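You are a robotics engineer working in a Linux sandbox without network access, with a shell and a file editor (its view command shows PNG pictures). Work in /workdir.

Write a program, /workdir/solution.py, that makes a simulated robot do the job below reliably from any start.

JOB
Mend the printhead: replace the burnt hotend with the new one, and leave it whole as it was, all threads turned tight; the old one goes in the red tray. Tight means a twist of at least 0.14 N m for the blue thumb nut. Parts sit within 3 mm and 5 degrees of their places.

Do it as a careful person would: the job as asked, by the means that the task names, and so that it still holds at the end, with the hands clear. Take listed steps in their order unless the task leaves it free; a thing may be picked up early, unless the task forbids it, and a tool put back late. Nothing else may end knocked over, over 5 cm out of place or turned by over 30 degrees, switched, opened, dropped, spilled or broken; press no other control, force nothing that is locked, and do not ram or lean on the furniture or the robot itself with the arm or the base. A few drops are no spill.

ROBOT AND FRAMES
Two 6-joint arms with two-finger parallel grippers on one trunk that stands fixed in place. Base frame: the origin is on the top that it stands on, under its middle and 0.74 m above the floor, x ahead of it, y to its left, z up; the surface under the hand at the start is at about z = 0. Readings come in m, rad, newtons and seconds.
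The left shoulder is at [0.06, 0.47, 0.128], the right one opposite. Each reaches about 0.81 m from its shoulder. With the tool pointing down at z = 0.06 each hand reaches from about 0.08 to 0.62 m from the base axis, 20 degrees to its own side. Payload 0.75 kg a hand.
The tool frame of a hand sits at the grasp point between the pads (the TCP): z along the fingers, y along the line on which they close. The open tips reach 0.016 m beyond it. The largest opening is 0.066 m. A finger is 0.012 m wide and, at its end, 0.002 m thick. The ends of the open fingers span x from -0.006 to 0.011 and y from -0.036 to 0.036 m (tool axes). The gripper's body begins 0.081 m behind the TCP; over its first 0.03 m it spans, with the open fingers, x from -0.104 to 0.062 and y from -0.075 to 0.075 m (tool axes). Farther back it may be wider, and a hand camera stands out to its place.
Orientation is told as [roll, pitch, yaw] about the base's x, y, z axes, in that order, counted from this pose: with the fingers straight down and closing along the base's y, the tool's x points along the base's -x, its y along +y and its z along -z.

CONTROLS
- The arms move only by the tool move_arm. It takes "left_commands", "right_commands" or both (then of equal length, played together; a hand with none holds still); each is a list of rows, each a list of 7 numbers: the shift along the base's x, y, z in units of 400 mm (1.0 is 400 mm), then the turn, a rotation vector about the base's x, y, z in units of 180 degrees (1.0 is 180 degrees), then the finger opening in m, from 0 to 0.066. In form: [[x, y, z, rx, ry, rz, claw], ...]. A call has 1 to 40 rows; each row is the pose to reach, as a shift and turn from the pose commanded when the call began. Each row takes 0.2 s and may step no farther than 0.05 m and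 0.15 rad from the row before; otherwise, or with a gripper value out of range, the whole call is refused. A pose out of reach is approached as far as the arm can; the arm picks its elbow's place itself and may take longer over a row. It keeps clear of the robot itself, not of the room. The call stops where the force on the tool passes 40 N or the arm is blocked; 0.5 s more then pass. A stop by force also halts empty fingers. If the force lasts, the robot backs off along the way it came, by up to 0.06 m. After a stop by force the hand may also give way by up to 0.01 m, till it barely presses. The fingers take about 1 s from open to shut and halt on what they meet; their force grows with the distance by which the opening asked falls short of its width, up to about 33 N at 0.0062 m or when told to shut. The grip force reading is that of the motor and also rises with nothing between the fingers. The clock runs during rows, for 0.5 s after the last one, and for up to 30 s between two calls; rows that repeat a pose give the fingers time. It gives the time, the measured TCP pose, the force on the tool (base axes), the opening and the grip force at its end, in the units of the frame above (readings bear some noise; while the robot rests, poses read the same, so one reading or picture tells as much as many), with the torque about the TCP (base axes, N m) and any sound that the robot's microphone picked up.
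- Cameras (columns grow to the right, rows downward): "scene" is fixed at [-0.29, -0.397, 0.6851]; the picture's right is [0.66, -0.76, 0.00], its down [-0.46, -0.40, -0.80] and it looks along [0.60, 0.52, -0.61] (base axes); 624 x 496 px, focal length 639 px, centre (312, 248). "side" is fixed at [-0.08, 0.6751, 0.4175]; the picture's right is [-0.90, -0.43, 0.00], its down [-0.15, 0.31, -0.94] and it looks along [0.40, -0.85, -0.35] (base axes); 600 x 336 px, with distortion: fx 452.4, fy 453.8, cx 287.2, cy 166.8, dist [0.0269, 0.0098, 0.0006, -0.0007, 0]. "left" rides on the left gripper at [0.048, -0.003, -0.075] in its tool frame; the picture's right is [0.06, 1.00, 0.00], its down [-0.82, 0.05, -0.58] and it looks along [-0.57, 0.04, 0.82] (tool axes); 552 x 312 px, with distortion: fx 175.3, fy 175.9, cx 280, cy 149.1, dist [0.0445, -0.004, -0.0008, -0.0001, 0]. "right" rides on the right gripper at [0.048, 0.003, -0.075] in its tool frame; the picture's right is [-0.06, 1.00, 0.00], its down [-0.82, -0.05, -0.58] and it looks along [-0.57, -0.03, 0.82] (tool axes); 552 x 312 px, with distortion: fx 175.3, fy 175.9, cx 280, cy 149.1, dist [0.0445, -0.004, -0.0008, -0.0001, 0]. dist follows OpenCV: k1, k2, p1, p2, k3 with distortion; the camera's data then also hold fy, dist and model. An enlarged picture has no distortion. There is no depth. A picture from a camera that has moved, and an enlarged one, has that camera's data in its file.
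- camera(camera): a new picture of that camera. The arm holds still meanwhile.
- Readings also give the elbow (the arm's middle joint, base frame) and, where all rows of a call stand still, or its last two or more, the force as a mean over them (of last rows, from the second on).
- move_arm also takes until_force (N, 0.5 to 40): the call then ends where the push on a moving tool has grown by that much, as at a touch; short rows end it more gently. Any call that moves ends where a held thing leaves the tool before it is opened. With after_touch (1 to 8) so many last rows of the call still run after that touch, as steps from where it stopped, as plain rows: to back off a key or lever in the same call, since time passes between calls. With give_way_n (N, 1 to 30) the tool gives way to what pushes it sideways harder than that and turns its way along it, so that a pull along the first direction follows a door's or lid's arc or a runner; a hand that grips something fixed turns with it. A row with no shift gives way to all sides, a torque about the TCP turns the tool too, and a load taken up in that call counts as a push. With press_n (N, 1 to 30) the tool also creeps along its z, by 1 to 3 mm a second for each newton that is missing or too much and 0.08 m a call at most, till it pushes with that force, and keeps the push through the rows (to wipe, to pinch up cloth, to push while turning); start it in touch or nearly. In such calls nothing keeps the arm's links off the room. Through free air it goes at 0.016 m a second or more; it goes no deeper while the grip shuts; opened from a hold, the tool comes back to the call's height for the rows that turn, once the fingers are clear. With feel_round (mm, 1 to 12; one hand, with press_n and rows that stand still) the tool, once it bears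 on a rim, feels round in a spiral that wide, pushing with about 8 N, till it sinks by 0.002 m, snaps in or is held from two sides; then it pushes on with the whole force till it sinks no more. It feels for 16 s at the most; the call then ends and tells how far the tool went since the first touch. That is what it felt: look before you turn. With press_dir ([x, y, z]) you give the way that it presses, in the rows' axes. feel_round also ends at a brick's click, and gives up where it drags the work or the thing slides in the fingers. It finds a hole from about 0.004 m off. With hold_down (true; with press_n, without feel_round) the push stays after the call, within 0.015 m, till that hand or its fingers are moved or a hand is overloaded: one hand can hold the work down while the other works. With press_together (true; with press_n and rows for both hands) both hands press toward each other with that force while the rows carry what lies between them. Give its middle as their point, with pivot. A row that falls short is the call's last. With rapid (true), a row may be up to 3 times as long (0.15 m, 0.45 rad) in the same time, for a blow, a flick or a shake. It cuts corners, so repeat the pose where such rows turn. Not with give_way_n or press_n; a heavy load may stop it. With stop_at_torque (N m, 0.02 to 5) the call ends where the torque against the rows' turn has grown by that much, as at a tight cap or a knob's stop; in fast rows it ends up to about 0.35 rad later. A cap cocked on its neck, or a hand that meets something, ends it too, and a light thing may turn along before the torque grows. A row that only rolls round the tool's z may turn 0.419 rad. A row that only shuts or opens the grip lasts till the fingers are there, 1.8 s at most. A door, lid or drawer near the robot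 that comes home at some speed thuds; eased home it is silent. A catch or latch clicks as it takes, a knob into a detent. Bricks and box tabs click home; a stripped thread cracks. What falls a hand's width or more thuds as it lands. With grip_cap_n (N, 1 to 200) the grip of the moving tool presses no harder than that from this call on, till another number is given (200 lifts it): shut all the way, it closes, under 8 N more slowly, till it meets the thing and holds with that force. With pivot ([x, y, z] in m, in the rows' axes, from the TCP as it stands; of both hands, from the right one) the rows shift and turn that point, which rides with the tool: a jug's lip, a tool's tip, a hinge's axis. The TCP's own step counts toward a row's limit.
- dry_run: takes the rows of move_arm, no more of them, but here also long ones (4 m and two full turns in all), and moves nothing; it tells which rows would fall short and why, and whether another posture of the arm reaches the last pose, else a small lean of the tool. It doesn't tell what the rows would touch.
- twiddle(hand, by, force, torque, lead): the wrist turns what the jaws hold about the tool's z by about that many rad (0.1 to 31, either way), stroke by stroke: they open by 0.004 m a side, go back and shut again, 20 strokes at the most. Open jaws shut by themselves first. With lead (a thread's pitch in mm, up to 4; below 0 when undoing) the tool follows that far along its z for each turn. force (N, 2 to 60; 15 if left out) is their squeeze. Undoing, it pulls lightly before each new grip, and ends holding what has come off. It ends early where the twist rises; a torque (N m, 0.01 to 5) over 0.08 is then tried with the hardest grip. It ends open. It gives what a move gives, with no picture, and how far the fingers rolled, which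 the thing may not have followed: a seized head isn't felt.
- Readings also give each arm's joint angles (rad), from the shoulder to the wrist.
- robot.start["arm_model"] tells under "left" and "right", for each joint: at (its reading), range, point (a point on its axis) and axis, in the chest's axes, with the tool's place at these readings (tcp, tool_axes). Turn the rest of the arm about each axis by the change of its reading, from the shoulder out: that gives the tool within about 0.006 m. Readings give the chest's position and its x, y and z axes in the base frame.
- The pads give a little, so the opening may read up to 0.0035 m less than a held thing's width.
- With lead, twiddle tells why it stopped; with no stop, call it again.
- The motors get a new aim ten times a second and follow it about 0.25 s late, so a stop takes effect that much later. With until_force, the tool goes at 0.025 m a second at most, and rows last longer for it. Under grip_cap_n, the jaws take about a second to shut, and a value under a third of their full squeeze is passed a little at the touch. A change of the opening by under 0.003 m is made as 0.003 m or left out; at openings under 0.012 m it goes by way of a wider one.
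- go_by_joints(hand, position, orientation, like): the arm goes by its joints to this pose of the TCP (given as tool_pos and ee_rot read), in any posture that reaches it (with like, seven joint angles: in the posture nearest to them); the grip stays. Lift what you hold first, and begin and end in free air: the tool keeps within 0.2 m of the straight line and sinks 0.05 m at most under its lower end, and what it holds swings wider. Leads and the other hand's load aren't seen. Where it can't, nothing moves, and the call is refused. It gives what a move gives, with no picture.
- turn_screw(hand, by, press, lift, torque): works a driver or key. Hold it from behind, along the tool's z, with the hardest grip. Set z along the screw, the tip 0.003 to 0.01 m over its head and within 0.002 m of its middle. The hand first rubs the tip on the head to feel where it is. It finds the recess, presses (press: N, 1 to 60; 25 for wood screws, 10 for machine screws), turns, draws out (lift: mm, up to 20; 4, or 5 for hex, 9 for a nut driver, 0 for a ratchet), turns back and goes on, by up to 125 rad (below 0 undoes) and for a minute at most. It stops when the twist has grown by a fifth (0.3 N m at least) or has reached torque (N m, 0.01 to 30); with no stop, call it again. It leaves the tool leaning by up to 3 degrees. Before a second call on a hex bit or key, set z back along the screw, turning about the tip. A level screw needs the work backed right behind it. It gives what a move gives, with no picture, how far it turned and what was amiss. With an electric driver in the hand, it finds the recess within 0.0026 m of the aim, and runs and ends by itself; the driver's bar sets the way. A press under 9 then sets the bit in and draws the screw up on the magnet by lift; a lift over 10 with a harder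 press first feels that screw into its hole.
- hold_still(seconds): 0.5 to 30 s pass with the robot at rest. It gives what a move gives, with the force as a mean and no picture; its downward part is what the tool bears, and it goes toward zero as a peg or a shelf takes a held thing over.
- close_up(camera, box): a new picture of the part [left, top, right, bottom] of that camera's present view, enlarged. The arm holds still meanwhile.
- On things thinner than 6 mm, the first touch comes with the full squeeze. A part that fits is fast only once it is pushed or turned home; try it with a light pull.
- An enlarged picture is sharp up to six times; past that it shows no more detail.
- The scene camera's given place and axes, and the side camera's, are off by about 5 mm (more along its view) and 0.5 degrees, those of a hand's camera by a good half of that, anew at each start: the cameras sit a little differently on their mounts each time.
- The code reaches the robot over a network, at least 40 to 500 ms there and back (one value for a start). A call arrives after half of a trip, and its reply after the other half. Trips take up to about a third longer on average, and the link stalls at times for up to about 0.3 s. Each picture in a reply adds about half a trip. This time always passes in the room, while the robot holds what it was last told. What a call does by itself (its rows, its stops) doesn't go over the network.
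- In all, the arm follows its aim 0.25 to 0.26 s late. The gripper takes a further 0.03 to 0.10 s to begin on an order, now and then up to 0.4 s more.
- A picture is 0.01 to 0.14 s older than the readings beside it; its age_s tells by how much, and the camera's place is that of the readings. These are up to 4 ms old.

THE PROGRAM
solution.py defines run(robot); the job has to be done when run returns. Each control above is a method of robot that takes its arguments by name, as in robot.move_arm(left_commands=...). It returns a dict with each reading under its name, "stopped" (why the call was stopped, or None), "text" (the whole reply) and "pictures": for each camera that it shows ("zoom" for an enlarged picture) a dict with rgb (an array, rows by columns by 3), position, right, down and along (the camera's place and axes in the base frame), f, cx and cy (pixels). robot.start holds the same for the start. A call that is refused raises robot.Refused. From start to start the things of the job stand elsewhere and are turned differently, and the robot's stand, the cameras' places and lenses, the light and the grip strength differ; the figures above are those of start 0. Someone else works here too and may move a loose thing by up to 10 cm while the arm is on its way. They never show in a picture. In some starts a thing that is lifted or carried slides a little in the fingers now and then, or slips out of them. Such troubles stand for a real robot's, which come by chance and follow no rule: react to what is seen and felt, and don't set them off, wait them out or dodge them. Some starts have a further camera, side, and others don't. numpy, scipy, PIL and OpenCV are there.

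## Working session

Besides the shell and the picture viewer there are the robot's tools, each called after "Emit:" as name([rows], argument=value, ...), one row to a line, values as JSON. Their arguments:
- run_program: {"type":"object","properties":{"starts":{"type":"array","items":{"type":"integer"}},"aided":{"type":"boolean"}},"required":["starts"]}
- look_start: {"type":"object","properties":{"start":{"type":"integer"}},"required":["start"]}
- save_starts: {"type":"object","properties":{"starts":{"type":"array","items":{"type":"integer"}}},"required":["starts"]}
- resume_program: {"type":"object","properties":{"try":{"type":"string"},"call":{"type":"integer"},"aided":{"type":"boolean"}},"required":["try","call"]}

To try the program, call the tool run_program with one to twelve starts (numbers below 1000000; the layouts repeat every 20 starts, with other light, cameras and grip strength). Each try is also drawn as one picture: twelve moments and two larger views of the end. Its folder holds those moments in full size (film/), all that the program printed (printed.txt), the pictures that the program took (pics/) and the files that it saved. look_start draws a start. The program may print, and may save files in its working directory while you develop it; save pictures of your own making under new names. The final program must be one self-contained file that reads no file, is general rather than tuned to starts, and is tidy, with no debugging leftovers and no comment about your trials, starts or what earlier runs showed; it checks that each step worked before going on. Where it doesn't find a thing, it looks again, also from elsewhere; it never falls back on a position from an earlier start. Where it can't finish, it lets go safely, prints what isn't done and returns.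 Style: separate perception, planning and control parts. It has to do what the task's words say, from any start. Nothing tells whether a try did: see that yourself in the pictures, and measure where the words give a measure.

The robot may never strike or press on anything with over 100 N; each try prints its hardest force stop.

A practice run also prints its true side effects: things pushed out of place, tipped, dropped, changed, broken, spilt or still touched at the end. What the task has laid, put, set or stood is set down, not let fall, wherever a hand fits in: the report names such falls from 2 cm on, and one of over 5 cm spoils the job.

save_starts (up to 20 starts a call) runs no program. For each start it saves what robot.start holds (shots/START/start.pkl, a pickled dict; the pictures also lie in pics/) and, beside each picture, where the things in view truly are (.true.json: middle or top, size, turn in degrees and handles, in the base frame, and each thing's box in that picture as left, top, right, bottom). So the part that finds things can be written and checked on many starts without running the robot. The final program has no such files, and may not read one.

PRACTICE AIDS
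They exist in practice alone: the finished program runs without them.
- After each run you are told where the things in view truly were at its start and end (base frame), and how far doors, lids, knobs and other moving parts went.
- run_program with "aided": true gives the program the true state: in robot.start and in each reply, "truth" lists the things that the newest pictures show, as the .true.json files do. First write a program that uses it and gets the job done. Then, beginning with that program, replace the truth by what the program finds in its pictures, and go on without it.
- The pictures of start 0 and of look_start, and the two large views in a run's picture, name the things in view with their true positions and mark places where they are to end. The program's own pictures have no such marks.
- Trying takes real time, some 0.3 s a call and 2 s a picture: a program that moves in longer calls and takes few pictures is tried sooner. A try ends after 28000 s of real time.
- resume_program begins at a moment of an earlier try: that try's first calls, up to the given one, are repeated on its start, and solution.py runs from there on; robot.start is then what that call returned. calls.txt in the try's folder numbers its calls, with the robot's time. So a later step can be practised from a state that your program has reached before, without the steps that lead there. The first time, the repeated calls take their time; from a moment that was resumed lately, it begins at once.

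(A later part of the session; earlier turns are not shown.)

```bash
cd /workdir; ls; ls src src_041; cmp solution.py dev/final_041.py && echo same; for f in src/*.py; do diff -q $f src_041/$(basename $f); done; wc -l src/*.py
```

```text
build.py
dev
mont.py
pics
runs
shots
solution.py
src
src_027
src_028
src_030
src_031
src_032
src_033
src_035
src_036
src_037
src_039
src_041
src_old1
start0
view
src:
10_geometry.py
20_solids.py
30_things.py
40_fitting.py
50_bench.py
60_plan.py
70_hand.py
80_work.py
90_job.py

src_041:
10_geometry.py
20_solids.py
30_things.py
40_fitting.py
50_bench.py
60_plan.py
70_hand.py
80_work.py
90_job.py
same
Files src/40_fitting.py and src_041/40_fitting.py differ
Files src/50_bench.py and src_041/50_bench.py differ
   177 src/10_geometry.py
   163 src/20_solids.py
   168 src/30_things.py
   361 src/40_fitting.py
   337 src/50_bench.py
   222 src/60_plan.py
   206 src/70_hand.py
   413 src/80_work.py
    63 src/90_job.py
  2110 total
```

```bash
cd /workdir; for f in src/*.py; do diff -u src_041/$(basename $f) $f; done
```

```text
--- src_041/40_fitting.py	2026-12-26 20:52:57.862403888 +0000
+++ src/40_fitting.py	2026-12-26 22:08:16.413890911 +0000
@@ -214,14 +214,14 @@
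 class Fit:
     """Moves views and bodies until the bodies' edges lie on those in the pictures.
 
-    free tells what may move, and by how much; riders tells which bodies move along with it.
+    free tells what may move, and by how much along the axes; riders tells which bodies move along with it.
     """
 
     REDUNDANCY = 6.0
 
-    def __init__(self, views, bodies, free, riders=()):
+    def __init__(self, views, bodies, free, riders=(), axes=(X, Y, Z)):
         self.views, self.bodies, self.free, self.riders = views, list(bodies), free, dict(riders)
-        self.travel, self.outlines = {}, []
+        self.axes, self.travel, self.outlines = np.array(axes), {}, []
 
     def run(self, reaches):
         """reaches: how far from the expected edges to search in each round, in metres."""
@@ -253,7 +253,8 @@
     def _improve(self, share):
         """One robust Gauss-Newton step."""
         limits = np.concatenate(list(self.free.values()))
-        normal = np.diag(1 / np.maximum(limits, 1e-8) ** 2)
+        axes = np.kron(np.eye(2 * len(self.free)), self.axes)
+        normal = axes.T @ np.diag(1 / np.maximum(limits, 1e-8) ** 2) @ axes
         pull = -normal @ np.concatenate([self.travel.setdefault(thing, np.zeros(6)) for thing in self.free])
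         for outline in self.outlines:
             gaps, trust = outline.misfit(share * outline.offsets[-1])
@@ -295,6 +296,10 @@
     def merit(self):
         return self.good - 0.45 * self.total
 
+    @property
+    def share(self):
+        return self.good / max(self.total, 12)
+
     def holds(self, share=0.45, fewest=0):
         return self.good >= max(12, fewest, share * self.total)
 
--- src_041/50_bench.py	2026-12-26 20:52:57.862436538 +0000
+++ src/50_bench.py	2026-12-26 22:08:16.416807041 +0000
@@ -15,6 +15,7 @@
 BUILT_IN = slack(0.7, 1, 2, 0.7)
 IN_HAND = slack(1.5, 4)
 SLIDING = slack(0.3, 3, 2.5)
+BETWEEN_PADS = np.r_[np.array([4, 0.3, 4]) * MM, np.array([0.5, 10, 0.5]) * DEG]  # along the tool's axes
 FIXED_CAMERA = slack(0.4, 0.04)
 SEATED = 1.5 * MM
 
@@ -160,14 +161,14 @@
                 guesses.append((ratings.max(), shifted(bench.board.pose, shifts[ratings.argmax()])))
         return [frame for _, frame in sorted(guesses, key=lambda guess: -guess[0])[:8]]
 
-    def _match(self, part, guesses, leeway, views, scene, reaches=(0.004, 0.0025, 0.0015)):
+    def _match(self, part, guesses, leeway, views, scene, reaches=(0.004, 0.0025, 0.0015), axes=(X, Y, Z)):
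         """Fits the part alone, from each guess, to views whose places are known; tells the best."""
         others = [body for body in scene if body is not part]
         views = [View(view.name, view.pictures, view.pose, [*view.blinds, *others]) for view in views]
         matches = []
         for guess in guesses:
             body = part.at(guess)
-            fit = Fit(views, [body], {body: leeway}).run(reaches)
+            fit = Fit(views, [body], {body: leeway}, axes=axes).run(reaches)
             matches.append(Match(*fit.support([body]), body.pose))
         return max(matches, key=lambda match: match.merit)
 
@@ -311,15 +312,26 @@
         return turned.pose if turned.merit > kept.merit + 5 else frame
 
     def _find_in_fingers(self, hand, views, scene, leeway):
-        """The pose of a held part, which may have slid down between the pads, swung round them or be askew."""
-        part, closing, pads = hand.held, hand.tool[:3, 1], carry(hand.tool, PADS)
+        """The pose of a held part, which may have slid down between the pads, swung round them or be askew.
+
+        Askew, it would bare more of its outline; so such a pose has to fit far better to be believed.
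+        """
+        def search(turns, leeway):
+            guesses = [shifted(turned_about(square, pads, vector), slide) for vector in turns for slide in slides]
+            return self._match(part, guesses, leeway, views, scene, (0.007, 0.004, 0.0025, 0.0015), tool[:3, :3].T)
+
+        part = hand.held
+        tool = part.pose @ inverse(hand.grasp)
+        square, closing, pads = tool @ part.squared(hand.grasp), tool[:3, 1], carry(tool, PADS)
         slides = [unit(closing * closing[2] - Z) * depth * MM for depth in (0, 5, 10)]
         shifts = [*slides, *(s * part.axis * 5 * MM for s in BOTH)]
-        best = self._match(part, [shifted(part.pose, shift) for shift in shifts], leeway, views, scene)
+        best = self._match(part, [shifted(square, shift) for shift in shifts], leeway, views, scene)
+        if best.holds(0.78):
+            return best.pose
+        swung = search([closing * angle for angle in np.arange(-90, 91, 15) * DEG], BETWEEN_PADS)
+        best = swung if swung.merit > best.merit + 8 * best.holds(0.55) else best
         if best.holds(0.78):
             return best.pose
-        turns = [*(closing * angle for angle in np.arange(-90, 91, 15) * DEG),
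-                 *(np.cross(closing, part.axis) * s * angle * DEG for angle in (15, 30) for s in BOTH)]
-        guesses = [shifted(turned_about(part.pose, pads, vector), slide) for vector in turns for slide in slides]
-        other = self._match(part, guesses, slack(4, 10), views, scene, (0.007, 0.004, 0.0025, 0.0015))
-        return other.pose if other.merit > best.merit + 8 * best.holds(0.55) else best.pose
+        sideways = [np.cross(closing, part.axis) * s * angle * DEG for angle in (15, 30) for s in BOTH]
+        askew = search([step_between(square, part.pose)[3:], *sideways], slack(4, 10))
+        return askew.pose if askew.merit > best.merit and askew.share > best.share + 0.15 else best.pose
```

```bash
cd /workdir; cat src/80_work.py src/90_job.py
```

```text
# ======================================================================================
# Control, part 2: handling parts
# ======================================================================================

FINE = slack(0.6, 0.8, 1.3)
COARSE = slack(1.5, 1.5, 1.5)
FULL_ROLL = 2.95
HARDEST_GRIP = 200
TIGHT = 0.14
EMPTY = 8 * MM


class Worker:
    """Picks and puts, with a look before and after each contact."""

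    def __init__(self, robot):
        self.hands = left, right = Hand(robot, "left"), Hand(robot, "right")
        left.partner, right.partner = right, left
        self.eyes = Eyes(robot, self.hands)
        self.bench = self.planner = None

    def get_ready(self):
        for hand in self.hands:
            hand.jump(hand.chain.forward(hand.parking))
        self.bench = self.eyes.survey()
        self.planner = Planner(self.bench, self.hands, self.eyes.scene_camera[:3, 3])

    def holder(self, part):
        return next((hand for hand in self.hands if hand.held is part), None)

    # ---- knowing where things are

    def cruise(self, hand, target):
        hand.recall(target)
        hand.follow(self.planner.route(hand, target))

    def park(self, hand):
        parking = hand.chain.forward(hand.parking)
        if np.linalg.norm((hand.tool - parking)[:3, 3]) > 0.04:
            self.cruise(hand, parking)
        if not hand.aim_known:
            hand.jump(parking)

    def withdraw(self, hand):
        """Parks an empty hand; one with a load only rises over all things."""
        if not hand.held:
            return self.park(hand)
        hand.move(shifted(hand.tool, Z * max(CRUISING_HEIGHT - hand.bottom(hand.tool), 0)), stride=0.008, free=False)
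        if not hand.aim_known:
            hand.jump(hand.tool)

    def knows(self, part):
        return part in self.bench.bodies or self.holder(part) is not None

    def take_stock(self, built_in_too=False):
        """With both hands out of the way, makes sure where each part is, and seeks those that are lost."""
        bench = self.bench
        for hand in self.hands:
            self.withdraw(hand)
        for part in bench.loose + bench.built_in * built_in_too:
            if not self.eyes.still_there(part):
                bench.remove(part)
        for part in bench.parts:
            if not (self.knows(part) or self.eyes.find_seated(part)):
                self.seek(part)

    def seek(self, part):
        """Looks for a lost part with the scene camera, then from above with each hand's."""
        for _ in range(2):
            if self.eyes.find(part, self.eyes.shoot(self.eyes.scene_view())):
                return
            for hand in self.hands:
                self.park(hand)
        for hand in sorted(self.hands, key=lambda hand: -hand.outward @ part.position):
            for lookout in self.planner.lookouts(hand, part.position):
                if hand.held or self.knows(part):
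                    break
                hand.opening = FULL_OPENING
                self.travel(hand, lookout)
                self.glance(hand)
                self.eyes.find(part, self.eyes.shoot(self.eyes.hand_view(hand)))
            self.park(hand)
        self.eyes.refuted.clear()

    # ---- moving by sight

    def travel(self, hand, target):
        self.park(hand.partner)
        if not hand.calibrated:
            self.calibrate(hand)
        self.cruise(hand, target)

    def calibrate(self, hand):
        """Learns the hand's camera and its joints' offsets from high over the board."""
        opening, hand.opening = hand.opening, 0.045
        over = self.bench.stand.position + hand.outward * 0.13 + [0.03, 0, 0.16]
        self.cruise(hand, pose(over, FINGERS_DOWN))
        self.eyes.calibrate(hand)
        self.eyes.look(hand)
        hand.opening = opening

    def glance(self, hand, *part_and_leeway):
        """A look that the work can do without; tells whether all showed as expected."""
        try:
            self.eyes.look(hand, *part_and_leeway)
        except Trouble:
            return False
        return True

    def align(self, hand, target, looks=3):
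        """Looks at the held part and steers in turn, till a look finds the hand at target()."""
        for _ in range(looks):
            self.eyes.look(hand, hand.held)
            if within(hand.tool, target(), 1.3 * FINE):
                return
            hand.steer(target(), FINE)

    # ---- taking

    def reach_for(self, hand, part, tool, opening):
        """Brings the open fingers round a part; tool is their pose for it as it is now believed."""
        planned, pads = part.pose, carry(tool, PADS)
        leeway = BUILT_IN if part in self.bench.built_in else LEANING

        def over(height):
            if angle_between(planned[:3, 2], part.axis) > 30 * DEG:
                raise Trouble(f"the {part.name} does not lie as it seemed to")
            swivelled = turned_about(tool, pads, Z * step_between(planned, part.pose)[5])
            return shifted(swivelled, carry(part.pose @ inverse(planned), pads) - pads + Z * height)

        hand.opening = opening
        self.travel(hand, over(0.045))
        if not self.glance(hand, part, leeway):
            if part in self.bench.loose:
                self.eyes.find_again(hand, part)
            raise Trouble(f"the {part.name} is not where it was expected")
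        hand.move(over(0.035), over(0.025), stride=0.008)
        hand.steer(over(0.025), slack(1.2, 1.5, 3))
        hand.move(over(0.005), stride=0.006)
        self.eyes.look(hand, part, leeway)
        hand.steer(over(0), COARSE)

    def grip(self, hand, part, width, force=None):
        opening = hand.opening
        hand.shut(force or part.kind.squeeze)
        if abs(hand.width - width + 1 * MM) > 2.5 * MM:
            hand.open(opening)
            raise Trouble(f"the fingers did not close on the {part.name}")

    def lift(self, hand, part):
        """Takes up a gripped part and sees how it sits in the fingers."""
        height = part.kind.entries[0] + 0.015 if part in self.bench.built_in else 0.02
        hand.take(part)
        self.bench.remove(part)
        hand.move(shifted(hand.tool, Z * height), stride=0.006, free=False)
        self.eyes.look(hand, part)

    def pick(self, part, places, **how):
        """Takes a part up in a way that suits one of the places; tells the hand, if there is a way."""
        plan = self.planner.transfer(part, part.pose, places, **how)
        if plan.hand:
            try:
                self.reach_for(plan.hand, part, plan.tool, plan.opening)
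                self.grip(plan.hand, part, plan.width)
                self.lift(plan.hand, part)
            except Trouble:
                self.planner.failed.append(plan.tool)
                raise
        return plan.hand

    def fetch(self, part, places, in_line=False):
        """Gets a part into a hand so that it can go to one of places(); lays it anew if need be."""
        for attempt in range(6):
            if not self.knows(part):
                raise Trouble(f"the {part.name} is not in sight")
            hand = self.holder(part) or self.pick(part, places(), in_line=in_line, grace=min(attempt, 1))
            if hand and (hand.holds_in_line or not in_line) and self.planner.place_for_load(hand, places()) is not None:
                return hand
            self.lay_anew(part, places(), in_line)
            self.take_stock()
        raise Trouble(f"the {part.name} can't be taken in a way that suits")

    def lay_anew(self, part, goals=(), in_line=False):
        """Lays a part down in the handiest way that can be reached from how it is now."""
        for places in self.planner.stopovers(part, goals, in_line):
            hand = (self.holder(part) or self.pick(part, places)
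                    or self.pick(part, places, approaches=STRAIGHT + MAKESHIFTS, grace=1))
            if hand and self.planner.place_for_load(hand, places) is not None:
                return self.set_down(hand, self.bench.board, places)
        raise Trouble(f"neither hand can move the {part.name}")

    # ---- putting

    def bring_over(self, hand, base, places, height):
        """Carries the held part to that height over the best of the places; tells the way down."""
        part = hand.held
        frame = self.planner.place_for_load(hand, places)
        if frame is None:
            raise Trouble(f"the {part.name} can't be put down as it is held")
        seat, grasp = inverse(base.pose) @ frame, hand.grasp

        def aim(rise):
            if hand.width < EMPTY:
                raise Trouble(f"the {part.name} slipped out")
            if not within(grasp, hand.grasp, slack(5, 10)):
                raise Trouble(f"the {part.name} slid in the fingers")
            return shifted(base.pose @ seat @ inverse(hand.grasp), Z * rise)

        def over(rise):
            twist = step_between(base.pose @ seat, part.pose)[5] if part.stands_round(frame) else 0
            return turned_about(aim(rise), (base.pose @ seat)[:3, 3], Z * twist)

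        self.travel(hand, aim(height + 0.022))
        self.glance(hand, part)
        hand.move(over(height + 0.012), over(height), stride=0.006)
        return over

    def release(self, hand, group):
        """Opens the fingers and takes them away upward."""
        group.append(hand.held)
        hand.open(opening_for(hand.width))
        hand.move(shifted(hand.tool, Z * 0.035), stride=0.008)

    def set_down(self, hand, base, places):
        part = hand.held
        over = self.bring_over(hand, base, places, 0.03)
        if base in self.bench.loose and not self.eyes.still_there(base):
            raise Trouble(f"the {base.name} is not where it was expected")
        for height, stride in ((0.006, 0.006), (-0.002, 0.002)):
            hand.move(over(height), stride=stride, free=height > 0)
            self.glance(hand, part)
        self.release(hand, self.bench.loose)
        self.glance(hand, part, LEANING)

    def put_aside(self, part):
        def places():
            return self.planner.free_places(part, UPRIGHT)

        if part in self.bench.nuts and part in self.bench.built_in:
            self.unscrew(part)
        self.set_down(self.fetch(part, places), self.bench.board, places())

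    def scrap(self, part):
        def places():
            if not self.knows(self.bench.tray):
                raise Trouble("the tray is not in sight")
            return self.planner.tray_places(part)

        self.set_down(self.fetch(part, places), self.bench.tray, places())

    def ease_past(self, hand, over, entry, passed):
        """Lowers the held part past a rim; till passed(), circles it on the rim under a light push."""
        part = hand.held
        for _ in range(3):
            hand.move(over(entry + 3 * MM), stride=0.003, free=False)
            self.align(hand, lambda: over(entry + 3 * MM))
            for radius in np.array([0, 1.2, 2, 3]) * MM:
                pushed = over(entry - 5 * MM)
                circle = [shifted(pushed, turn(Z * angle) @ X * radius) for angle in YAWS[::2].tolist() * 2 if radius]
                hand.move(*circle, pushed, stride=0.004 if radius else 0.002, free=False)
                self.eyes.look(hand, part)
                if passed():
                    return
        raise Trouble(f"the {part.name} catches on its way in")

    def push_home(self, hand, over):
        """Pushes the held part harder and harder toward its seat, till it is seen there."""
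        for push in np.array([3, 5, 8]) * MM:
            hand.move(over(-push), stride=0.002, free=False)
            self.eyes.look(hand, hand.held)
            if self.bench.rise(hand.held) < SEATED:
                return

    def bring_to_seat(self, part, height, in_line=False):
        """Fetches a part to that height over where it meets the printhead; tells the hand and the way down."""
        def seat():
            return [(0, self.bench.seat(part))]

        hand = self.fetch(part, seat, in_line)
        return hand, self.bring_over(hand, self.bench.stand, seat(), part.kind.entries[0] + height)

    def build_in(self, part):
        hand, over = self.bring_to_seat(part, 0.012)
        self.eyes.look(hand, part)
        for entry in part.kind.entries:
            self.ease_past(hand, over, entry, lambda: self.bench.rise(part) < entry - 2.5 * MM)
        self.push_home(hand, over)
        self.release(hand, self.bench.built_in)
        self.eyes.look(hand, part, BUILT_IN)

    # ---- the thumb nuts

    def centre_on(self, hand, nut):
        """Sets the open fingers round a nut on its stud, whatever the wrist's roll."""
        self.eyes.look(hand, nut, BUILT_IN)
        tool = pose(nut.position, self.bench.stand.pose[:3, :3]) @ inverse(Hold(NUT_GRIP, 0).pose)
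        hand.steer(turned_about(tool, nut.position, Z * step_between(tool, hand.tool)[5]), slack(1, 1, 1.3))

    def reach_for_nut(self, nut):
        """Brings the better placed hand round a nut on its stud, with the wrist rolled fully clockwise."""
        frame = pose(nut.position, self.bench.stand.pose[:3, :3])
        hand, tool = self.planner.transfer(nut, frame, [(0, frame)], in_line=True)[1:3]
        if hand is None:
            raise Trouble("neither hand reaches the thumb nut")
        twist = -0.9 * FULL_ROLL - hand.roll_sign * hand.chain.posture(tool)[5]
        self.reach_for(hand, nut, turned_about(tool, nut.position, Z * twist), opening_for(NUT_GRIP.width))
        hand.roll_to(-FULL_ROLL)
        return hand

    def unscrew(self, nut):
        """Turns a nut off its stud, stroke by stroke, and takes it up."""
        hand = self.reach_for_nut(nut)
        for _ in range(14):
            self.centre_on(hand, nut)
            height = self.bench.rise(nut)
            self.grip(hand, nut, NUT_GRIP.width)
            hand.roll_to(FULL_ROLL)
            if height > 5 * MM and self.comes_off(hand, nut):
                return self.lift(hand, nut)
            hand.open(opening_for(NUT_GRIP.width))
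            hand.roll_to(-FULL_ROLL)
        raise Trouble("the thumb nut does not come off")

    def comes_off(self, hand, nut):
        """Pulls lightly at a gripped nut, and sees whether it follows."""
        self.eyes.look(hand, nut, BUILT_IN)
        before, start = self.bench.rise(nut), hand.tool
        hand.move(shifted(start, Z * 4 * MM), free=False)
        self.eyes.look(hand, nut, BUILT_IN)
        if self.bench.rise(nut) > before + 1.2 * MM:
            return True
        hand.move(start, free=False)
        return False

    def start_thread(self, nut):
        """Sets a nut on its stud and gives it a first turn under a light push; tells the hand."""
        def on_stud(play):
            return self.bench.off_centre(nut) < play and self.bench.rise(nut) < entry + 0.3 * MM

        (hand, over), entry = self.bring_to_seat(nut, 0.009, in_line=True), nut.kind.entries[0]
        for _ in range(4):
            hand.roll_to(FULL_ROLL)
            self.eyes.look(hand, nut)
            self.ease_past(hand, over, entry, lambda: on_stud(1 * MM))
            hand.roll_to(-FULL_ROLL)
            self.eyes.look(hand, nut)
            if self.bench.rise(nut) < 2.5 * MM:
                hand.grasp = nut.end_for_end(hand.grasp)
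                raise Trouble("the thumb nut slides down its stud, so it is the wrong way up")
            if on_stud(1.6 * MM):
                hand.open(opening_for(NUT_GRIP.width))
                self.bench.built_in.append(nut)
                return hand
            hand.move(shifted(hand.tool, Z * 0.012), free=False)
        raise Trouble("the thumb nut does not stay on its stud")

    def screw_on(self, nut):
        """Runs a nut down its stud, till two strokes in a row have found it tight."""
        hand = self.reach_for_nut(nut) if nut in self.bench.built_in else self.start_thread(nut)
        tight_strokes = 0
        for stroke in range(15):
            hand.roll_to(FULL_ROLL)
            self.centre_on(hand, nut)
            near_seat = self.bench.rise(nut) < 2.2 * MM
            self.grip(hand, nut, NUT_GRIP.width, HARDEST_GRIP if near_seat else nut.kind.squeeze)
            if stroke >= 3 and self.bench.rise(nut) > 5.3 * MM and self.comes_off(hand, nut):
                self.lift(hand, nut)
                raise Trouble("the thumb nut did not take its thread")
            twist = self.wind(hand, 0.12 if tight_strokes else 0.25 if near_seat else 1.5)
            hand.open(opening_for(NUT_GRIP.width))
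            tight_strokes = tight_strokes + 1 if near_seat and twist > 1.1 * TIGHT else 0
            if tight_strokes == 2:
                return self.bench.tight.append(nut)
        raise Trouble("the thumb nut does not get tight")

    @staticmethod
    def wind(hand, step):
        """One clockwise stroke in steps, till the twist is ample or the fingers slip; tells the twist."""
        twists = [0]
        for roll in np.linspace(FULL_ROLL, -FULL_ROLL, round(2 * FULL_ROLL / step) + 1)[1:]:
            hand.roll_to(roll)
            twists.append(hand.twist)
            if twists[-1] > 1.6 * TIGHT or min(twists[-1 - round(0.5 / step):]) > 0.75 * TIGHT:
                break
        return max(twists)

    # ---- getting out of trouble

    def back_off(self, hand):
        """Takes a hand up and away, with its load; one that can't be made out is laid down."""
        if hand.held and hand.width < EMPTY:
            hand.held = None
        if not hand.held and hand.opening == 0:
            hand.open(opening_for(hand.width))
        self.withdraw(hand)
        if hand.held and not self.glance(hand, hand.held):
            self.lay_anew(hand.held)

    def recover(self):
        for hand in self.hands:
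            self.back_off(hand)
        self.eyes.resurvey()

    def let_go(self):
        """Sets down what is held, where that can still be done, and takes the hands away."""
        for hand in self.hands:
            with contextlib.suppress(Trouble):
                if hand.held:
                    self.lay_anew(hand.held)
            with contextlib.suppress(Trouble):
                self.back_off(hand)


# ======================================================================================
# The job
# ======================================================================================

Step = namedtuple("Step", "words action part")
MOST_STEPS = 32
MOST_TROUBLES_IN_A_ROW = 10


def steps_left(worker):
    """The steps still to take, in their order, as follows from the bench.

    A lost part may lie under another, so it holds up no step that can be taken without it.
    """
    bench = worker.bench
    lost = [part for part in bench.parts if not worker.knows(part)]
    in_the_way = [] if bench.seated(bench.new) else [*bench.nuts, bench.cover]
    if not in_the_way and not bench.seated(bench.cover):
        in_the_way = bench.nuts
    take_off = [Step("take off the {}", worker.put_aside, part)
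                for part in in_the_way if part not in bench.loose + lost]
    scrap = [] if bench.in_tray(bench.burnt) else [Step("lay the {} in the tray", worker.scrap, bench.burnt)]
    fit = [Step("fit the {}", worker.build_in, part) for part in (bench.new, bench.cover) if not bench.seated(part)]
    screw = [Step("screw a {} tight", worker.screw_on, nut)
             for nut in sorted(bench.nuts, key=lost.count) if nut not in bench.tight]
    return take_off + (fit + screw + scrap if bench.burnt in lost else scrap + fit + screw)


def work(worker):
    """Takes step after step; tells whether a last look at every part found none left."""
    troubles = 0
    for _ in range(MOST_STEPS):
        try:
            if worker.bench is None:
                worker.get_ready()
            elif troubles:
                worker.recover()
            worker.take_stock(built_in_too=troubles > 0 or not steps_left(worker))
            steps = steps_left(worker)
            if not steps:
                return True
            steps[0].action(steps[0].part)
            troubles = 0
        except Trouble as trouble:
            print(f"Trouble: {trouble}.")
            troubles += 1
            if troubles == MOST_TROUBLES_IN_A_ROW:
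                break
    return False


def run(robot):
    worker = Worker(robot)
    if work(worker):
        print("The hotend is replaced, the cover is on and both nuts are tight.")
    elif worker.bench is None:
        print("Nothing is done: the printhead was not found.")
    else:
        worker.let_go()
        left = [step.words.format(step.part.name) for step in steps_left(worker)]
        print("Not done:", "; ".join(left) or "the last check")
```

```bash
cd /workdir; cat src/50_bench.py
```

```text
# ======================================================================================
# Perception, part 2: what is believed about the bench, and looks that renew it
# ======================================================================================

class Trouble(Exception):
    """Something is not as it was expected."""


IN_BRACKETS = slack(0.5, 0.5, 0, 0)
RESTING = slack(3, 6, 0, 0)
LEANING = slack(3, 6, 1.5, 2.5)
PROPPED = slack(3, 6, 2, 12)
BUILT_IN = slack(0.7, 1, 2, 0.7)
IN_HAND = slack(1.5, 4)
SLIDING = slack(0.3, 3, 2.5)
BETWEEN_PADS = np.r_[np.array([4, 0.3, 4]) * MM, np.array([0.5, 10, 0.5]) * DEG]  # along the tool's axes
FIXED_CAMERA = slack(0.4, 0.04)
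SEATED = 1.5 * MM


def lattice(reach, step):
    """Level shifts on a square grid."""
    across = np.arange(-reach, reach + step / 2, step)
    return np.array([(x, y, 0) for x in across for y in across])


class Bench:
    """The bodies in the room, starting from the printhead whole on its board."""

    def __init__(self, frame):
        self.table = Body("table", TABLE, pose())
        self.board = Body("board", BOARD, frame)
        self.stand = Body("printhead", STAND, frame)
        self.leaflet = Body("leaflet", LEAFLET_ROOM, frame)
        self.trunk = Body("trunk", TRUNK, pose())
        self.cover = Part("fan cover", COVER, frame, COVER_SEAT)
        self.burnt = Part("burnt hotend", BURNT_HOTEND, frame, HOTEND_SEAT)
        self.new = Part("new hotend", NEW_HOTEND, frame, HOTEND_SEAT)
        self.nuts = [Part("thumb nut", NUT, frame, seat) for seat in NUT_SEATS]
        self.tray = Part("tray", TRAY, frame)
        self.parts = [self.tray, self.cover, self.new, self.burnt, *self.nuts]
        self.built_in = [self.burnt, self.cover, *self.nuts]
        self.loose, self.tight = [], []

    @property
    def kit(self):
        return [self.board, self.stand, *self.built_in]

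    @property
    def bodies(self):
        return [self.table, self.trunk, self.leaflet, *self.kit, *self.loose]

    def remove(self, part):
        for group in (self.built_in, self.loose, self.tight):
            if part in group:
                group.remove(part)

    def seat(self, part):
        return self.stand.pose @ part.seat

    def rise(self, part):
        """How far a part is above its seat."""
        return (part.pose - self.seat(part))[2, 3]

    def off_centre(self, part):
        """How far a part is beside the axis of its seat."""
        return np.linalg.norm((part.pose - self.seat(part))[:2, 3])

    def seated(self, part):
        return part in self.built_in and self.rise(part) < SEATED

    def in_tray(self, part):
        inside = np.abs(carry(inverse(self.tray.pose), part.position)) < TRAY_INSIDE
        return part in self.loose and self.tray in self.loose and inside.all()

    def settle(self, part):
        """Turns over a round part on end, which looks much the same then, if that sets it better on the ground."""
        others = [body for body in self.bodies if body is not part]
        part.pose = min(part.pose, part.end_for_end(part.pose), key=lambda frame: abs(gap([part.at(frame)], others)))

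    def height_under(self, points):
        above = np.r_[points[:, :2].mean(axis=0), 100.0]
        rays = (points - above) / np.linalg.norm(points - above, axis=1, keepdims=True)
        return above[2] + rays[:, 2] * cast([self.table, *self.kit, *self.loose], above, rays)[0]

    def grounds(self, eye, ray, lift):
        """The points of surfaces over which a ray passes at the height lift."""
        heights = np.arange(0, 0.12, 2 * MM)
        points = eye + ray * ((heights + lift - eye[2]) / ray[2])[:, None]
        points[:, 2] = self.height_under(points)
        return points[np.abs(points[:, 2] - heights) < 1.01 * MM]


class Eyes:
    """The cameras. Each look corrects the bench, and the belief in where the hand is."""

    def __init__(self, robot, hands):
        self.robot, self.hands = robot, hands
        self.lenses = {name: Picture(data) for name, data in robot.start["pictures"].items()}
        self.scene_camera = self.lenses["scene"].read_pose
        self.bench, self.refuted = None, []

    def shoot(self, view):
        view.pictures.append(Picture(self.robot.camera(camera=view.name)["pictures"][view.name]))
        return view

    def enlarge(self, view, point, radius):
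        """Adds a close-up of the ball of that radius round the point."""
        lens = self.lenses[view.name]
        middle, depth = lens.project(view.pose, point)
        height = np.clip(lens.focal[1] * radius / depth, lens.size[1] / 12, lens.size[1] / 2 - 1)
        half = height * lens.size / lens.size[1]
        middle = np.clip(middle, half, lens.size - half)
        box = [int(value) for value in np.r_[middle - half, middle + half]]
        view.pictures.append(Picture(self.robot.close_up(camera=view.name, box=box)["pictures"]["zoom"]))
        return view

    def scene_view(self):
        blinds = [body for hand in self.hands for body in (*hand.shape(), *hand.load)]
        return View("scene", [], self.scene_camera, blinds)

    def hand_view(self, hand):
        return View(hand.side, [], hand.tool @ hand.mount, [*hand.partner.shape(), hand.shape()[0]])

    def survey(self):
        """Finds the printhead on its board, and thereby where the scene camera truly is."""
        view = self.shoot(self.scene_view())
        for frame in self._guess_benches(view):
            bench = Bench(frame)
            seen = View("scene", view.pictures[:1], view.pose, [*view.blinds, bench.trunk])
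            fit = Fit([seen], [bench.table, *bench.kit], {seen: slack(5, 0.6), bench.board: slack(20, 8, 0, 0)},
                      {bench.board: [*bench.kit, bench.leaflet]}).run([0.02, 0.012, 0.006, 0.003])
            if fit.confirms([bench.board], share=0.4):
                self.enlarge(seen, bench.cover.position - Z * 0.03, 0.08)
                fit.free[bench.stand], fit.riders[bench.stand] = IN_BRACKETS, bench.built_in
                if fit.run([0.004, 0.002]).confirms([bench.stand], share=0.45):
                    self.bench, self.scene_camera = bench, seen.pose
                    return bench
        raise Trouble("the printhead is not in sight")

    def resurvey(self):
        """Follows the board and the printhead, in case they were pushed."""
        bench = self.bench
        view = self.enlarge(self.shoot(self.scene_view()), bench.stand.position + Z * 0.04, 0.09)
        Fit([view], bench.bodies, {bench.board: slack(3, 1, 0, 0), bench.stand: slack(3, 3, 0.3, 0.5)},
            {bench.stand: bench.built_in}).run([0.012, 0.006, 0.003, 0.002])

    @staticmethod
    def _guess_benches(view):
        """Likely frames of the stand under each orange patch, the best first."""
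        evidence = Evidence(view, [Body("table", TABLE, pose()), Body("trunk", TRUNK, pose())])
        shifts, guesses = lattice(0.02, 0.004), []
        for ray in evidence.patches("orange", 5, 0.06):
            top = view.position + ray * (BOARD_THICKNESS + COVER_SEAT[2, 3] + 0.01 - view.position[2]) / ray[2]
            for yaw in np.arange(0, 360, 10) * DEG:
                bench = Bench(pose((*top[:2], BOARD_THICKNESS), turn(Z * yaw)))
                ratings = (evidence.rate(bench.kit, top - Z * 0.04, 0.08, shifts)
                           + 0.2 * evidence.rate([bench.table, *bench.kit], top - Z * 0.04, 0.25, shifts))
                guesses.append((ratings.max(), shifted(bench.board.pose, shifts[ratings.argmax()])))
        return [frame for _, frame in sorted(guesses, key=lambda guess: -guess[0])[:8]]

    def _match(self, part, guesses, leeway, views, scene, reaches=(0.004, 0.0025, 0.0015), axes=(X, Y, Z)):
        """Fits the part alone, from each guess, to views whose places are known; tells the best."""
        others = [body for body in scene if body is not part]
        views = [View(view.name, view.pictures, view.pose, [*view.blinds, *others]) for view in views]
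        matches = []
        for guess in guesses:
            body = part.at(guess)
            fit = Fit(views, [body], {body: leeway}, axes=axes).run(reaches)
            matches.append(Match(*fit.support([body]), body.pose))
        return max(matches, key=lambda match: match.merit)

    def still_there(self, part):
        """False if the scene camera should see a part where it is believed, and does not."""
        view = self.enlarge(self.scene_view(), part.position, part.radius)
        leeway = BUILT_IN if part in self.bench.built_in else RESTING
        match = self._match(part, [part.pose], leeway, [view], self.bench.bodies, (0.005, 0.002))
        if match.holds():
            part.pose = match.pose
        return match.holds() or match.total < 20

    def find_seated(self, part):
        """Seeks a part at its seat and just above, and puts it among the built-in ones."""
        bench = self.bench
        if part.seat is None or any(other.seat is part.seat for other in bench.built_in):
            return False
        view = self.enlarge(self.scene_view(), bench.seat(part)[:3, 3], part.radius + 0.01)
        guesses = [shifted(bench.seat(part), Z * rise * MM) for rise in (0, 4, 8)]
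        match = self._match(part, guesses, BUILT_IN, [view], bench.bodies)
        if match.holds(0.68):
            part.pose = match.pose
            bench.built_in.append(part)
        return part in bench.built_in

    def find(self, part, view):
        """Seeks a part all over a view's first picture and puts it among the loose ones."""
        bodies = self.bench.bodies
        evidence = Evidence(view, bodies)
        groups = [self._guess_poses(part, evidence, ray) for ray in evidence.patches(part.kind.paint, 10, part.radius)]
        for guesses in sorted(filter(None, groups), key=lambda group: -group[0][0])[:4]:
            frames = [frame for _, frame in guesses]
            close = self.enlarge(View(view.name, [], view.pose, view.blinds), frames[0][:3, 3], 1.5 * part.radius)
            frame = self._identify(part, frames, close)
            if frame is not None and not any(within(frame, other, slack(3, 8)) for other in self.refuted):
                part.pose = max(frame, spun(frame, np.pi), key=lambda option: option[:3, 1] @ part.pose[:3, 1])
                self.bench.loose.append(part)
                return True
        return False

    def _identify(self, part, guesses, view):
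        """The pose in which a close-up shows a part, lying much as guessed or propped on something, or None."""
        def match(frames, leeway):
            return self._match(part, frames, leeway, [view], self.bench.bodies, (0.008, 0.004, 0.002))

        def grounded(frame):
            ray = frame[:3, 3] - view.position
            return shifted(frame, ray * (part.at(best.pose).bottom - part.at(frame).bottom) / ray[2])

        best, share = match(guesses, RESTING), 0.5
        if not best.holds(0.75):
            tilts = [turn(Z * yaw) @ X * angle * DEG for angle in (18, 38) for yaw in np.arange(0, 360, 60) * DEG]
            propped = match([grounded(turned_about(frame, frame[:3, 3], tilt))
                             for frame in (best.pose, *guesses[:2]) for tilt in tilts], PROPPED)
            propped = match([grounded(propped.pose)], PROPPED)
            if propped.merit > best.merit + 12:
                best, share = propped, 0.65
        size = part.radius * view.pictures[0].focal[0] / np.linalg.norm(guesses[0][:3, 3] - view.position)
        if not best.holds(share, 1.5 * size / Outline.SPACING):
            return None
        return self._right_way_round(part, best.pose, [view], self.bench.bodies)

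    def find_again(self, hand, part):
        """Seeks a loose part, from where the hand is, after it did not show where it was believed."""
        self.bench.remove(part)
        self.refuted += [part.pose, spun(part.pose, np.pi)]
        self.find(part, self.shoot(self.hand_view(hand)))

    def _guess_poses(self, part, evidence, ray):
        """The likeliest poses of a part that shows in this ray, with their ratings."""
        shifts, guesses = lattice(0.8 * part.radius, 0.08 * part.radius), []
        for rest in part.kind.rests:
            lift = part.resting(rest, np.zeros(3))[2, 3]
            yaws = [0] if part.stands_round(rest) else np.arange(0, 360, 15) * DEG
            found = []
            for ground, yaw in itertools.product(self.bench.grounds(evidence.view.position, ray, lift), yaws):
                frame = pose(ground + Z * lift, turn(Z * yaw) @ rest)
                ratings = evidence.rate([part.at(frame)], frame[:3, 3], part.radius, shifts, part.kind.paint)
                found.append((ratings.max(), shifted(frame, shifts[ratings.argmax()])))
            guesses += sorted(found, key=lambda guess: -guess[0])[:3]
        return sorted((guess for guess in guesses if guess[0] > 0), key=lambda guess: -guess[0])

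    def calibrate(self, hand):
        """Finds where the camera sits on the hand, from its picture of the fingertips."""
        view = self.enlarge(self.hand_view(hand), carry(hand.tool, Z * FINGERTIP / 2), 0.026)
        fingers = view.blinds.pop()
        ground = Body("ground", [block((-900, 900), (-900, 900), (100, 110), "board", error=ROUGH)], hand.tool)
        fit = Fit([view], [fingers, ground], {view: slack(3, 0.3)}).run([0.008, 0.004, 0.002, 0.001])
        if not fit.confirms([fingers], share=0.6):
            raise Trouble("the hand's camera does not show its fingertips")
        hand.mount, hand.calibrated = inverse(hand.tool) @ view.pose, True

    def look(self, hand, part=None, leeway=IN_HAND):
        """Measures where the hand is, and a part that may be off by the leeway.

        Raises Trouble if the bench or the part does not show where it was believed.
        """
        bench, near, far = self.bench, self.shoot(self.hand_view(hand)), self.scene_view()
        fingers = near.blinds.pop()
        far.blinds = [*hand.partner.shape(), *hand.shape()[1:]]
        before = {body: body.pose for body in (*bench.bodies, fingers, *hand.load)}
        shift, tilt = hand.doubt()
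        riders = {near: [fingers, *hand.load], bench.stand: bench.built_in}
        fit = Fit([near], before, {near: slack(shift, tilt)}, riders)
        if part in bench.loose:
            fit.free[part] = leeway
        if tilt > 1.2:
            fit.search(near, tilt * 2.3 * DEG).run([0.012])
        fit.run([0.006])
        if part:
            self.enlarge(near, part.position, part.radius + 0.012)
            fit.views.append(self.enlarge(far, part.position, 0.05))
            if part is hand.held:
                if fit.support(bench.bodies)[0] < 100:
                    fit.run([0.016, 0.01, 0.006])
                seen_twice = len(Outline(far, far.pictures[0], [part], set(before) - {part})) > 15
                leeway = leeway if seen_twice else SLIDING
                part.pose = self._find_in_fingers(hand, fit.views, before, leeway)
            elif part in bench.loose:
                part.pose = self._right_way_round(part, part.pose, fit.views, before)
            fit.free.update({far: FIXED_CAMERA, bench.stand: IN_BRACKETS, part: leeway})
        fit.run([0.004, 0.0025, 0.0015])
        good, total = fit.support(bench.bodies, near)
        if good < 0.3 * total - 10:
            for body, frame in before.items():
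                body.pose = frame
            hand.seen_at = None
            raise Trouble("the bench does not look as expected")
        seen = part is None or fit.confirms([part])
        hand.correct(near.pose @ inverse(hand.mount), seen and good > max(60, 0.6 * total), seen and part is hand.held)
        if not seen:
            part.pose = before[part]
            raise Trouble(f"the {part.name} is not where it was expected")
        if part in bench.loose and part.stands_round(part.pose):
            bench.settle(part)

    def _right_way_round(self, part, frame, views, scene):
        if part.stands_round(frame):
            return frame
        kept, turned = (self._match(part, [guess], RESTING, views, scene) for guess in (frame, part.end_for_end(frame)))
        return turned.pose if turned.merit > kept.merit + 5 else frame

    def _find_in_fingers(self, hand, views, scene, leeway):
        """The pose of a held part, which may have slid down between the pads, swung round them or be askew.

        Askew, it would bare more of its outline; so such a pose has to fit far better to be believed.
        """
        def search(turns, leeway):
            guesses = [shifted(turned_about(square, pads, vector), slide) for vector in turns for slide in slides]
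            return self._match(part, guesses, leeway, views, scene, (0.007, 0.004, 0.0025, 0.0015), tool[:3, :3].T)

        part = hand.held
        tool = part.pose @ inverse(hand.grasp)
        square, closing, pads = tool @ part.squared(hand.grasp), tool[:3, 1], carry(tool, PADS)
        slides = [unit(closing * closing[2] - Z) * depth * MM for depth in (0, 5, 10)]
        shifts = [*slides, *(s * part.axis * 5 * MM for s in BOTH)]
        best = self._match(part, [shifted(square, shift) for shift in shifts], leeway, views, scene)
        if best.holds(0.78):
            return best.pose
        swung = search([closing * angle for angle in np.arange(-90, 91, 15) * DEG], BETWEEN_PADS)
        best = swung if swung.merit > best.merit + 8 * best.holds(0.55) else best
        if best.holds(0.78):
            return best.pose
        sideways = [np.cross(closing, part.axis) * s * angle * DEG for angle in (15, 30) for s in BOTH]
        askew = search([step_between(square, part.pose)[3:], *sideways], slack(4, 10))
        return askew.pose if askew.merit > best.merit and askew.share > best.share + 0.15 else best.pose
```

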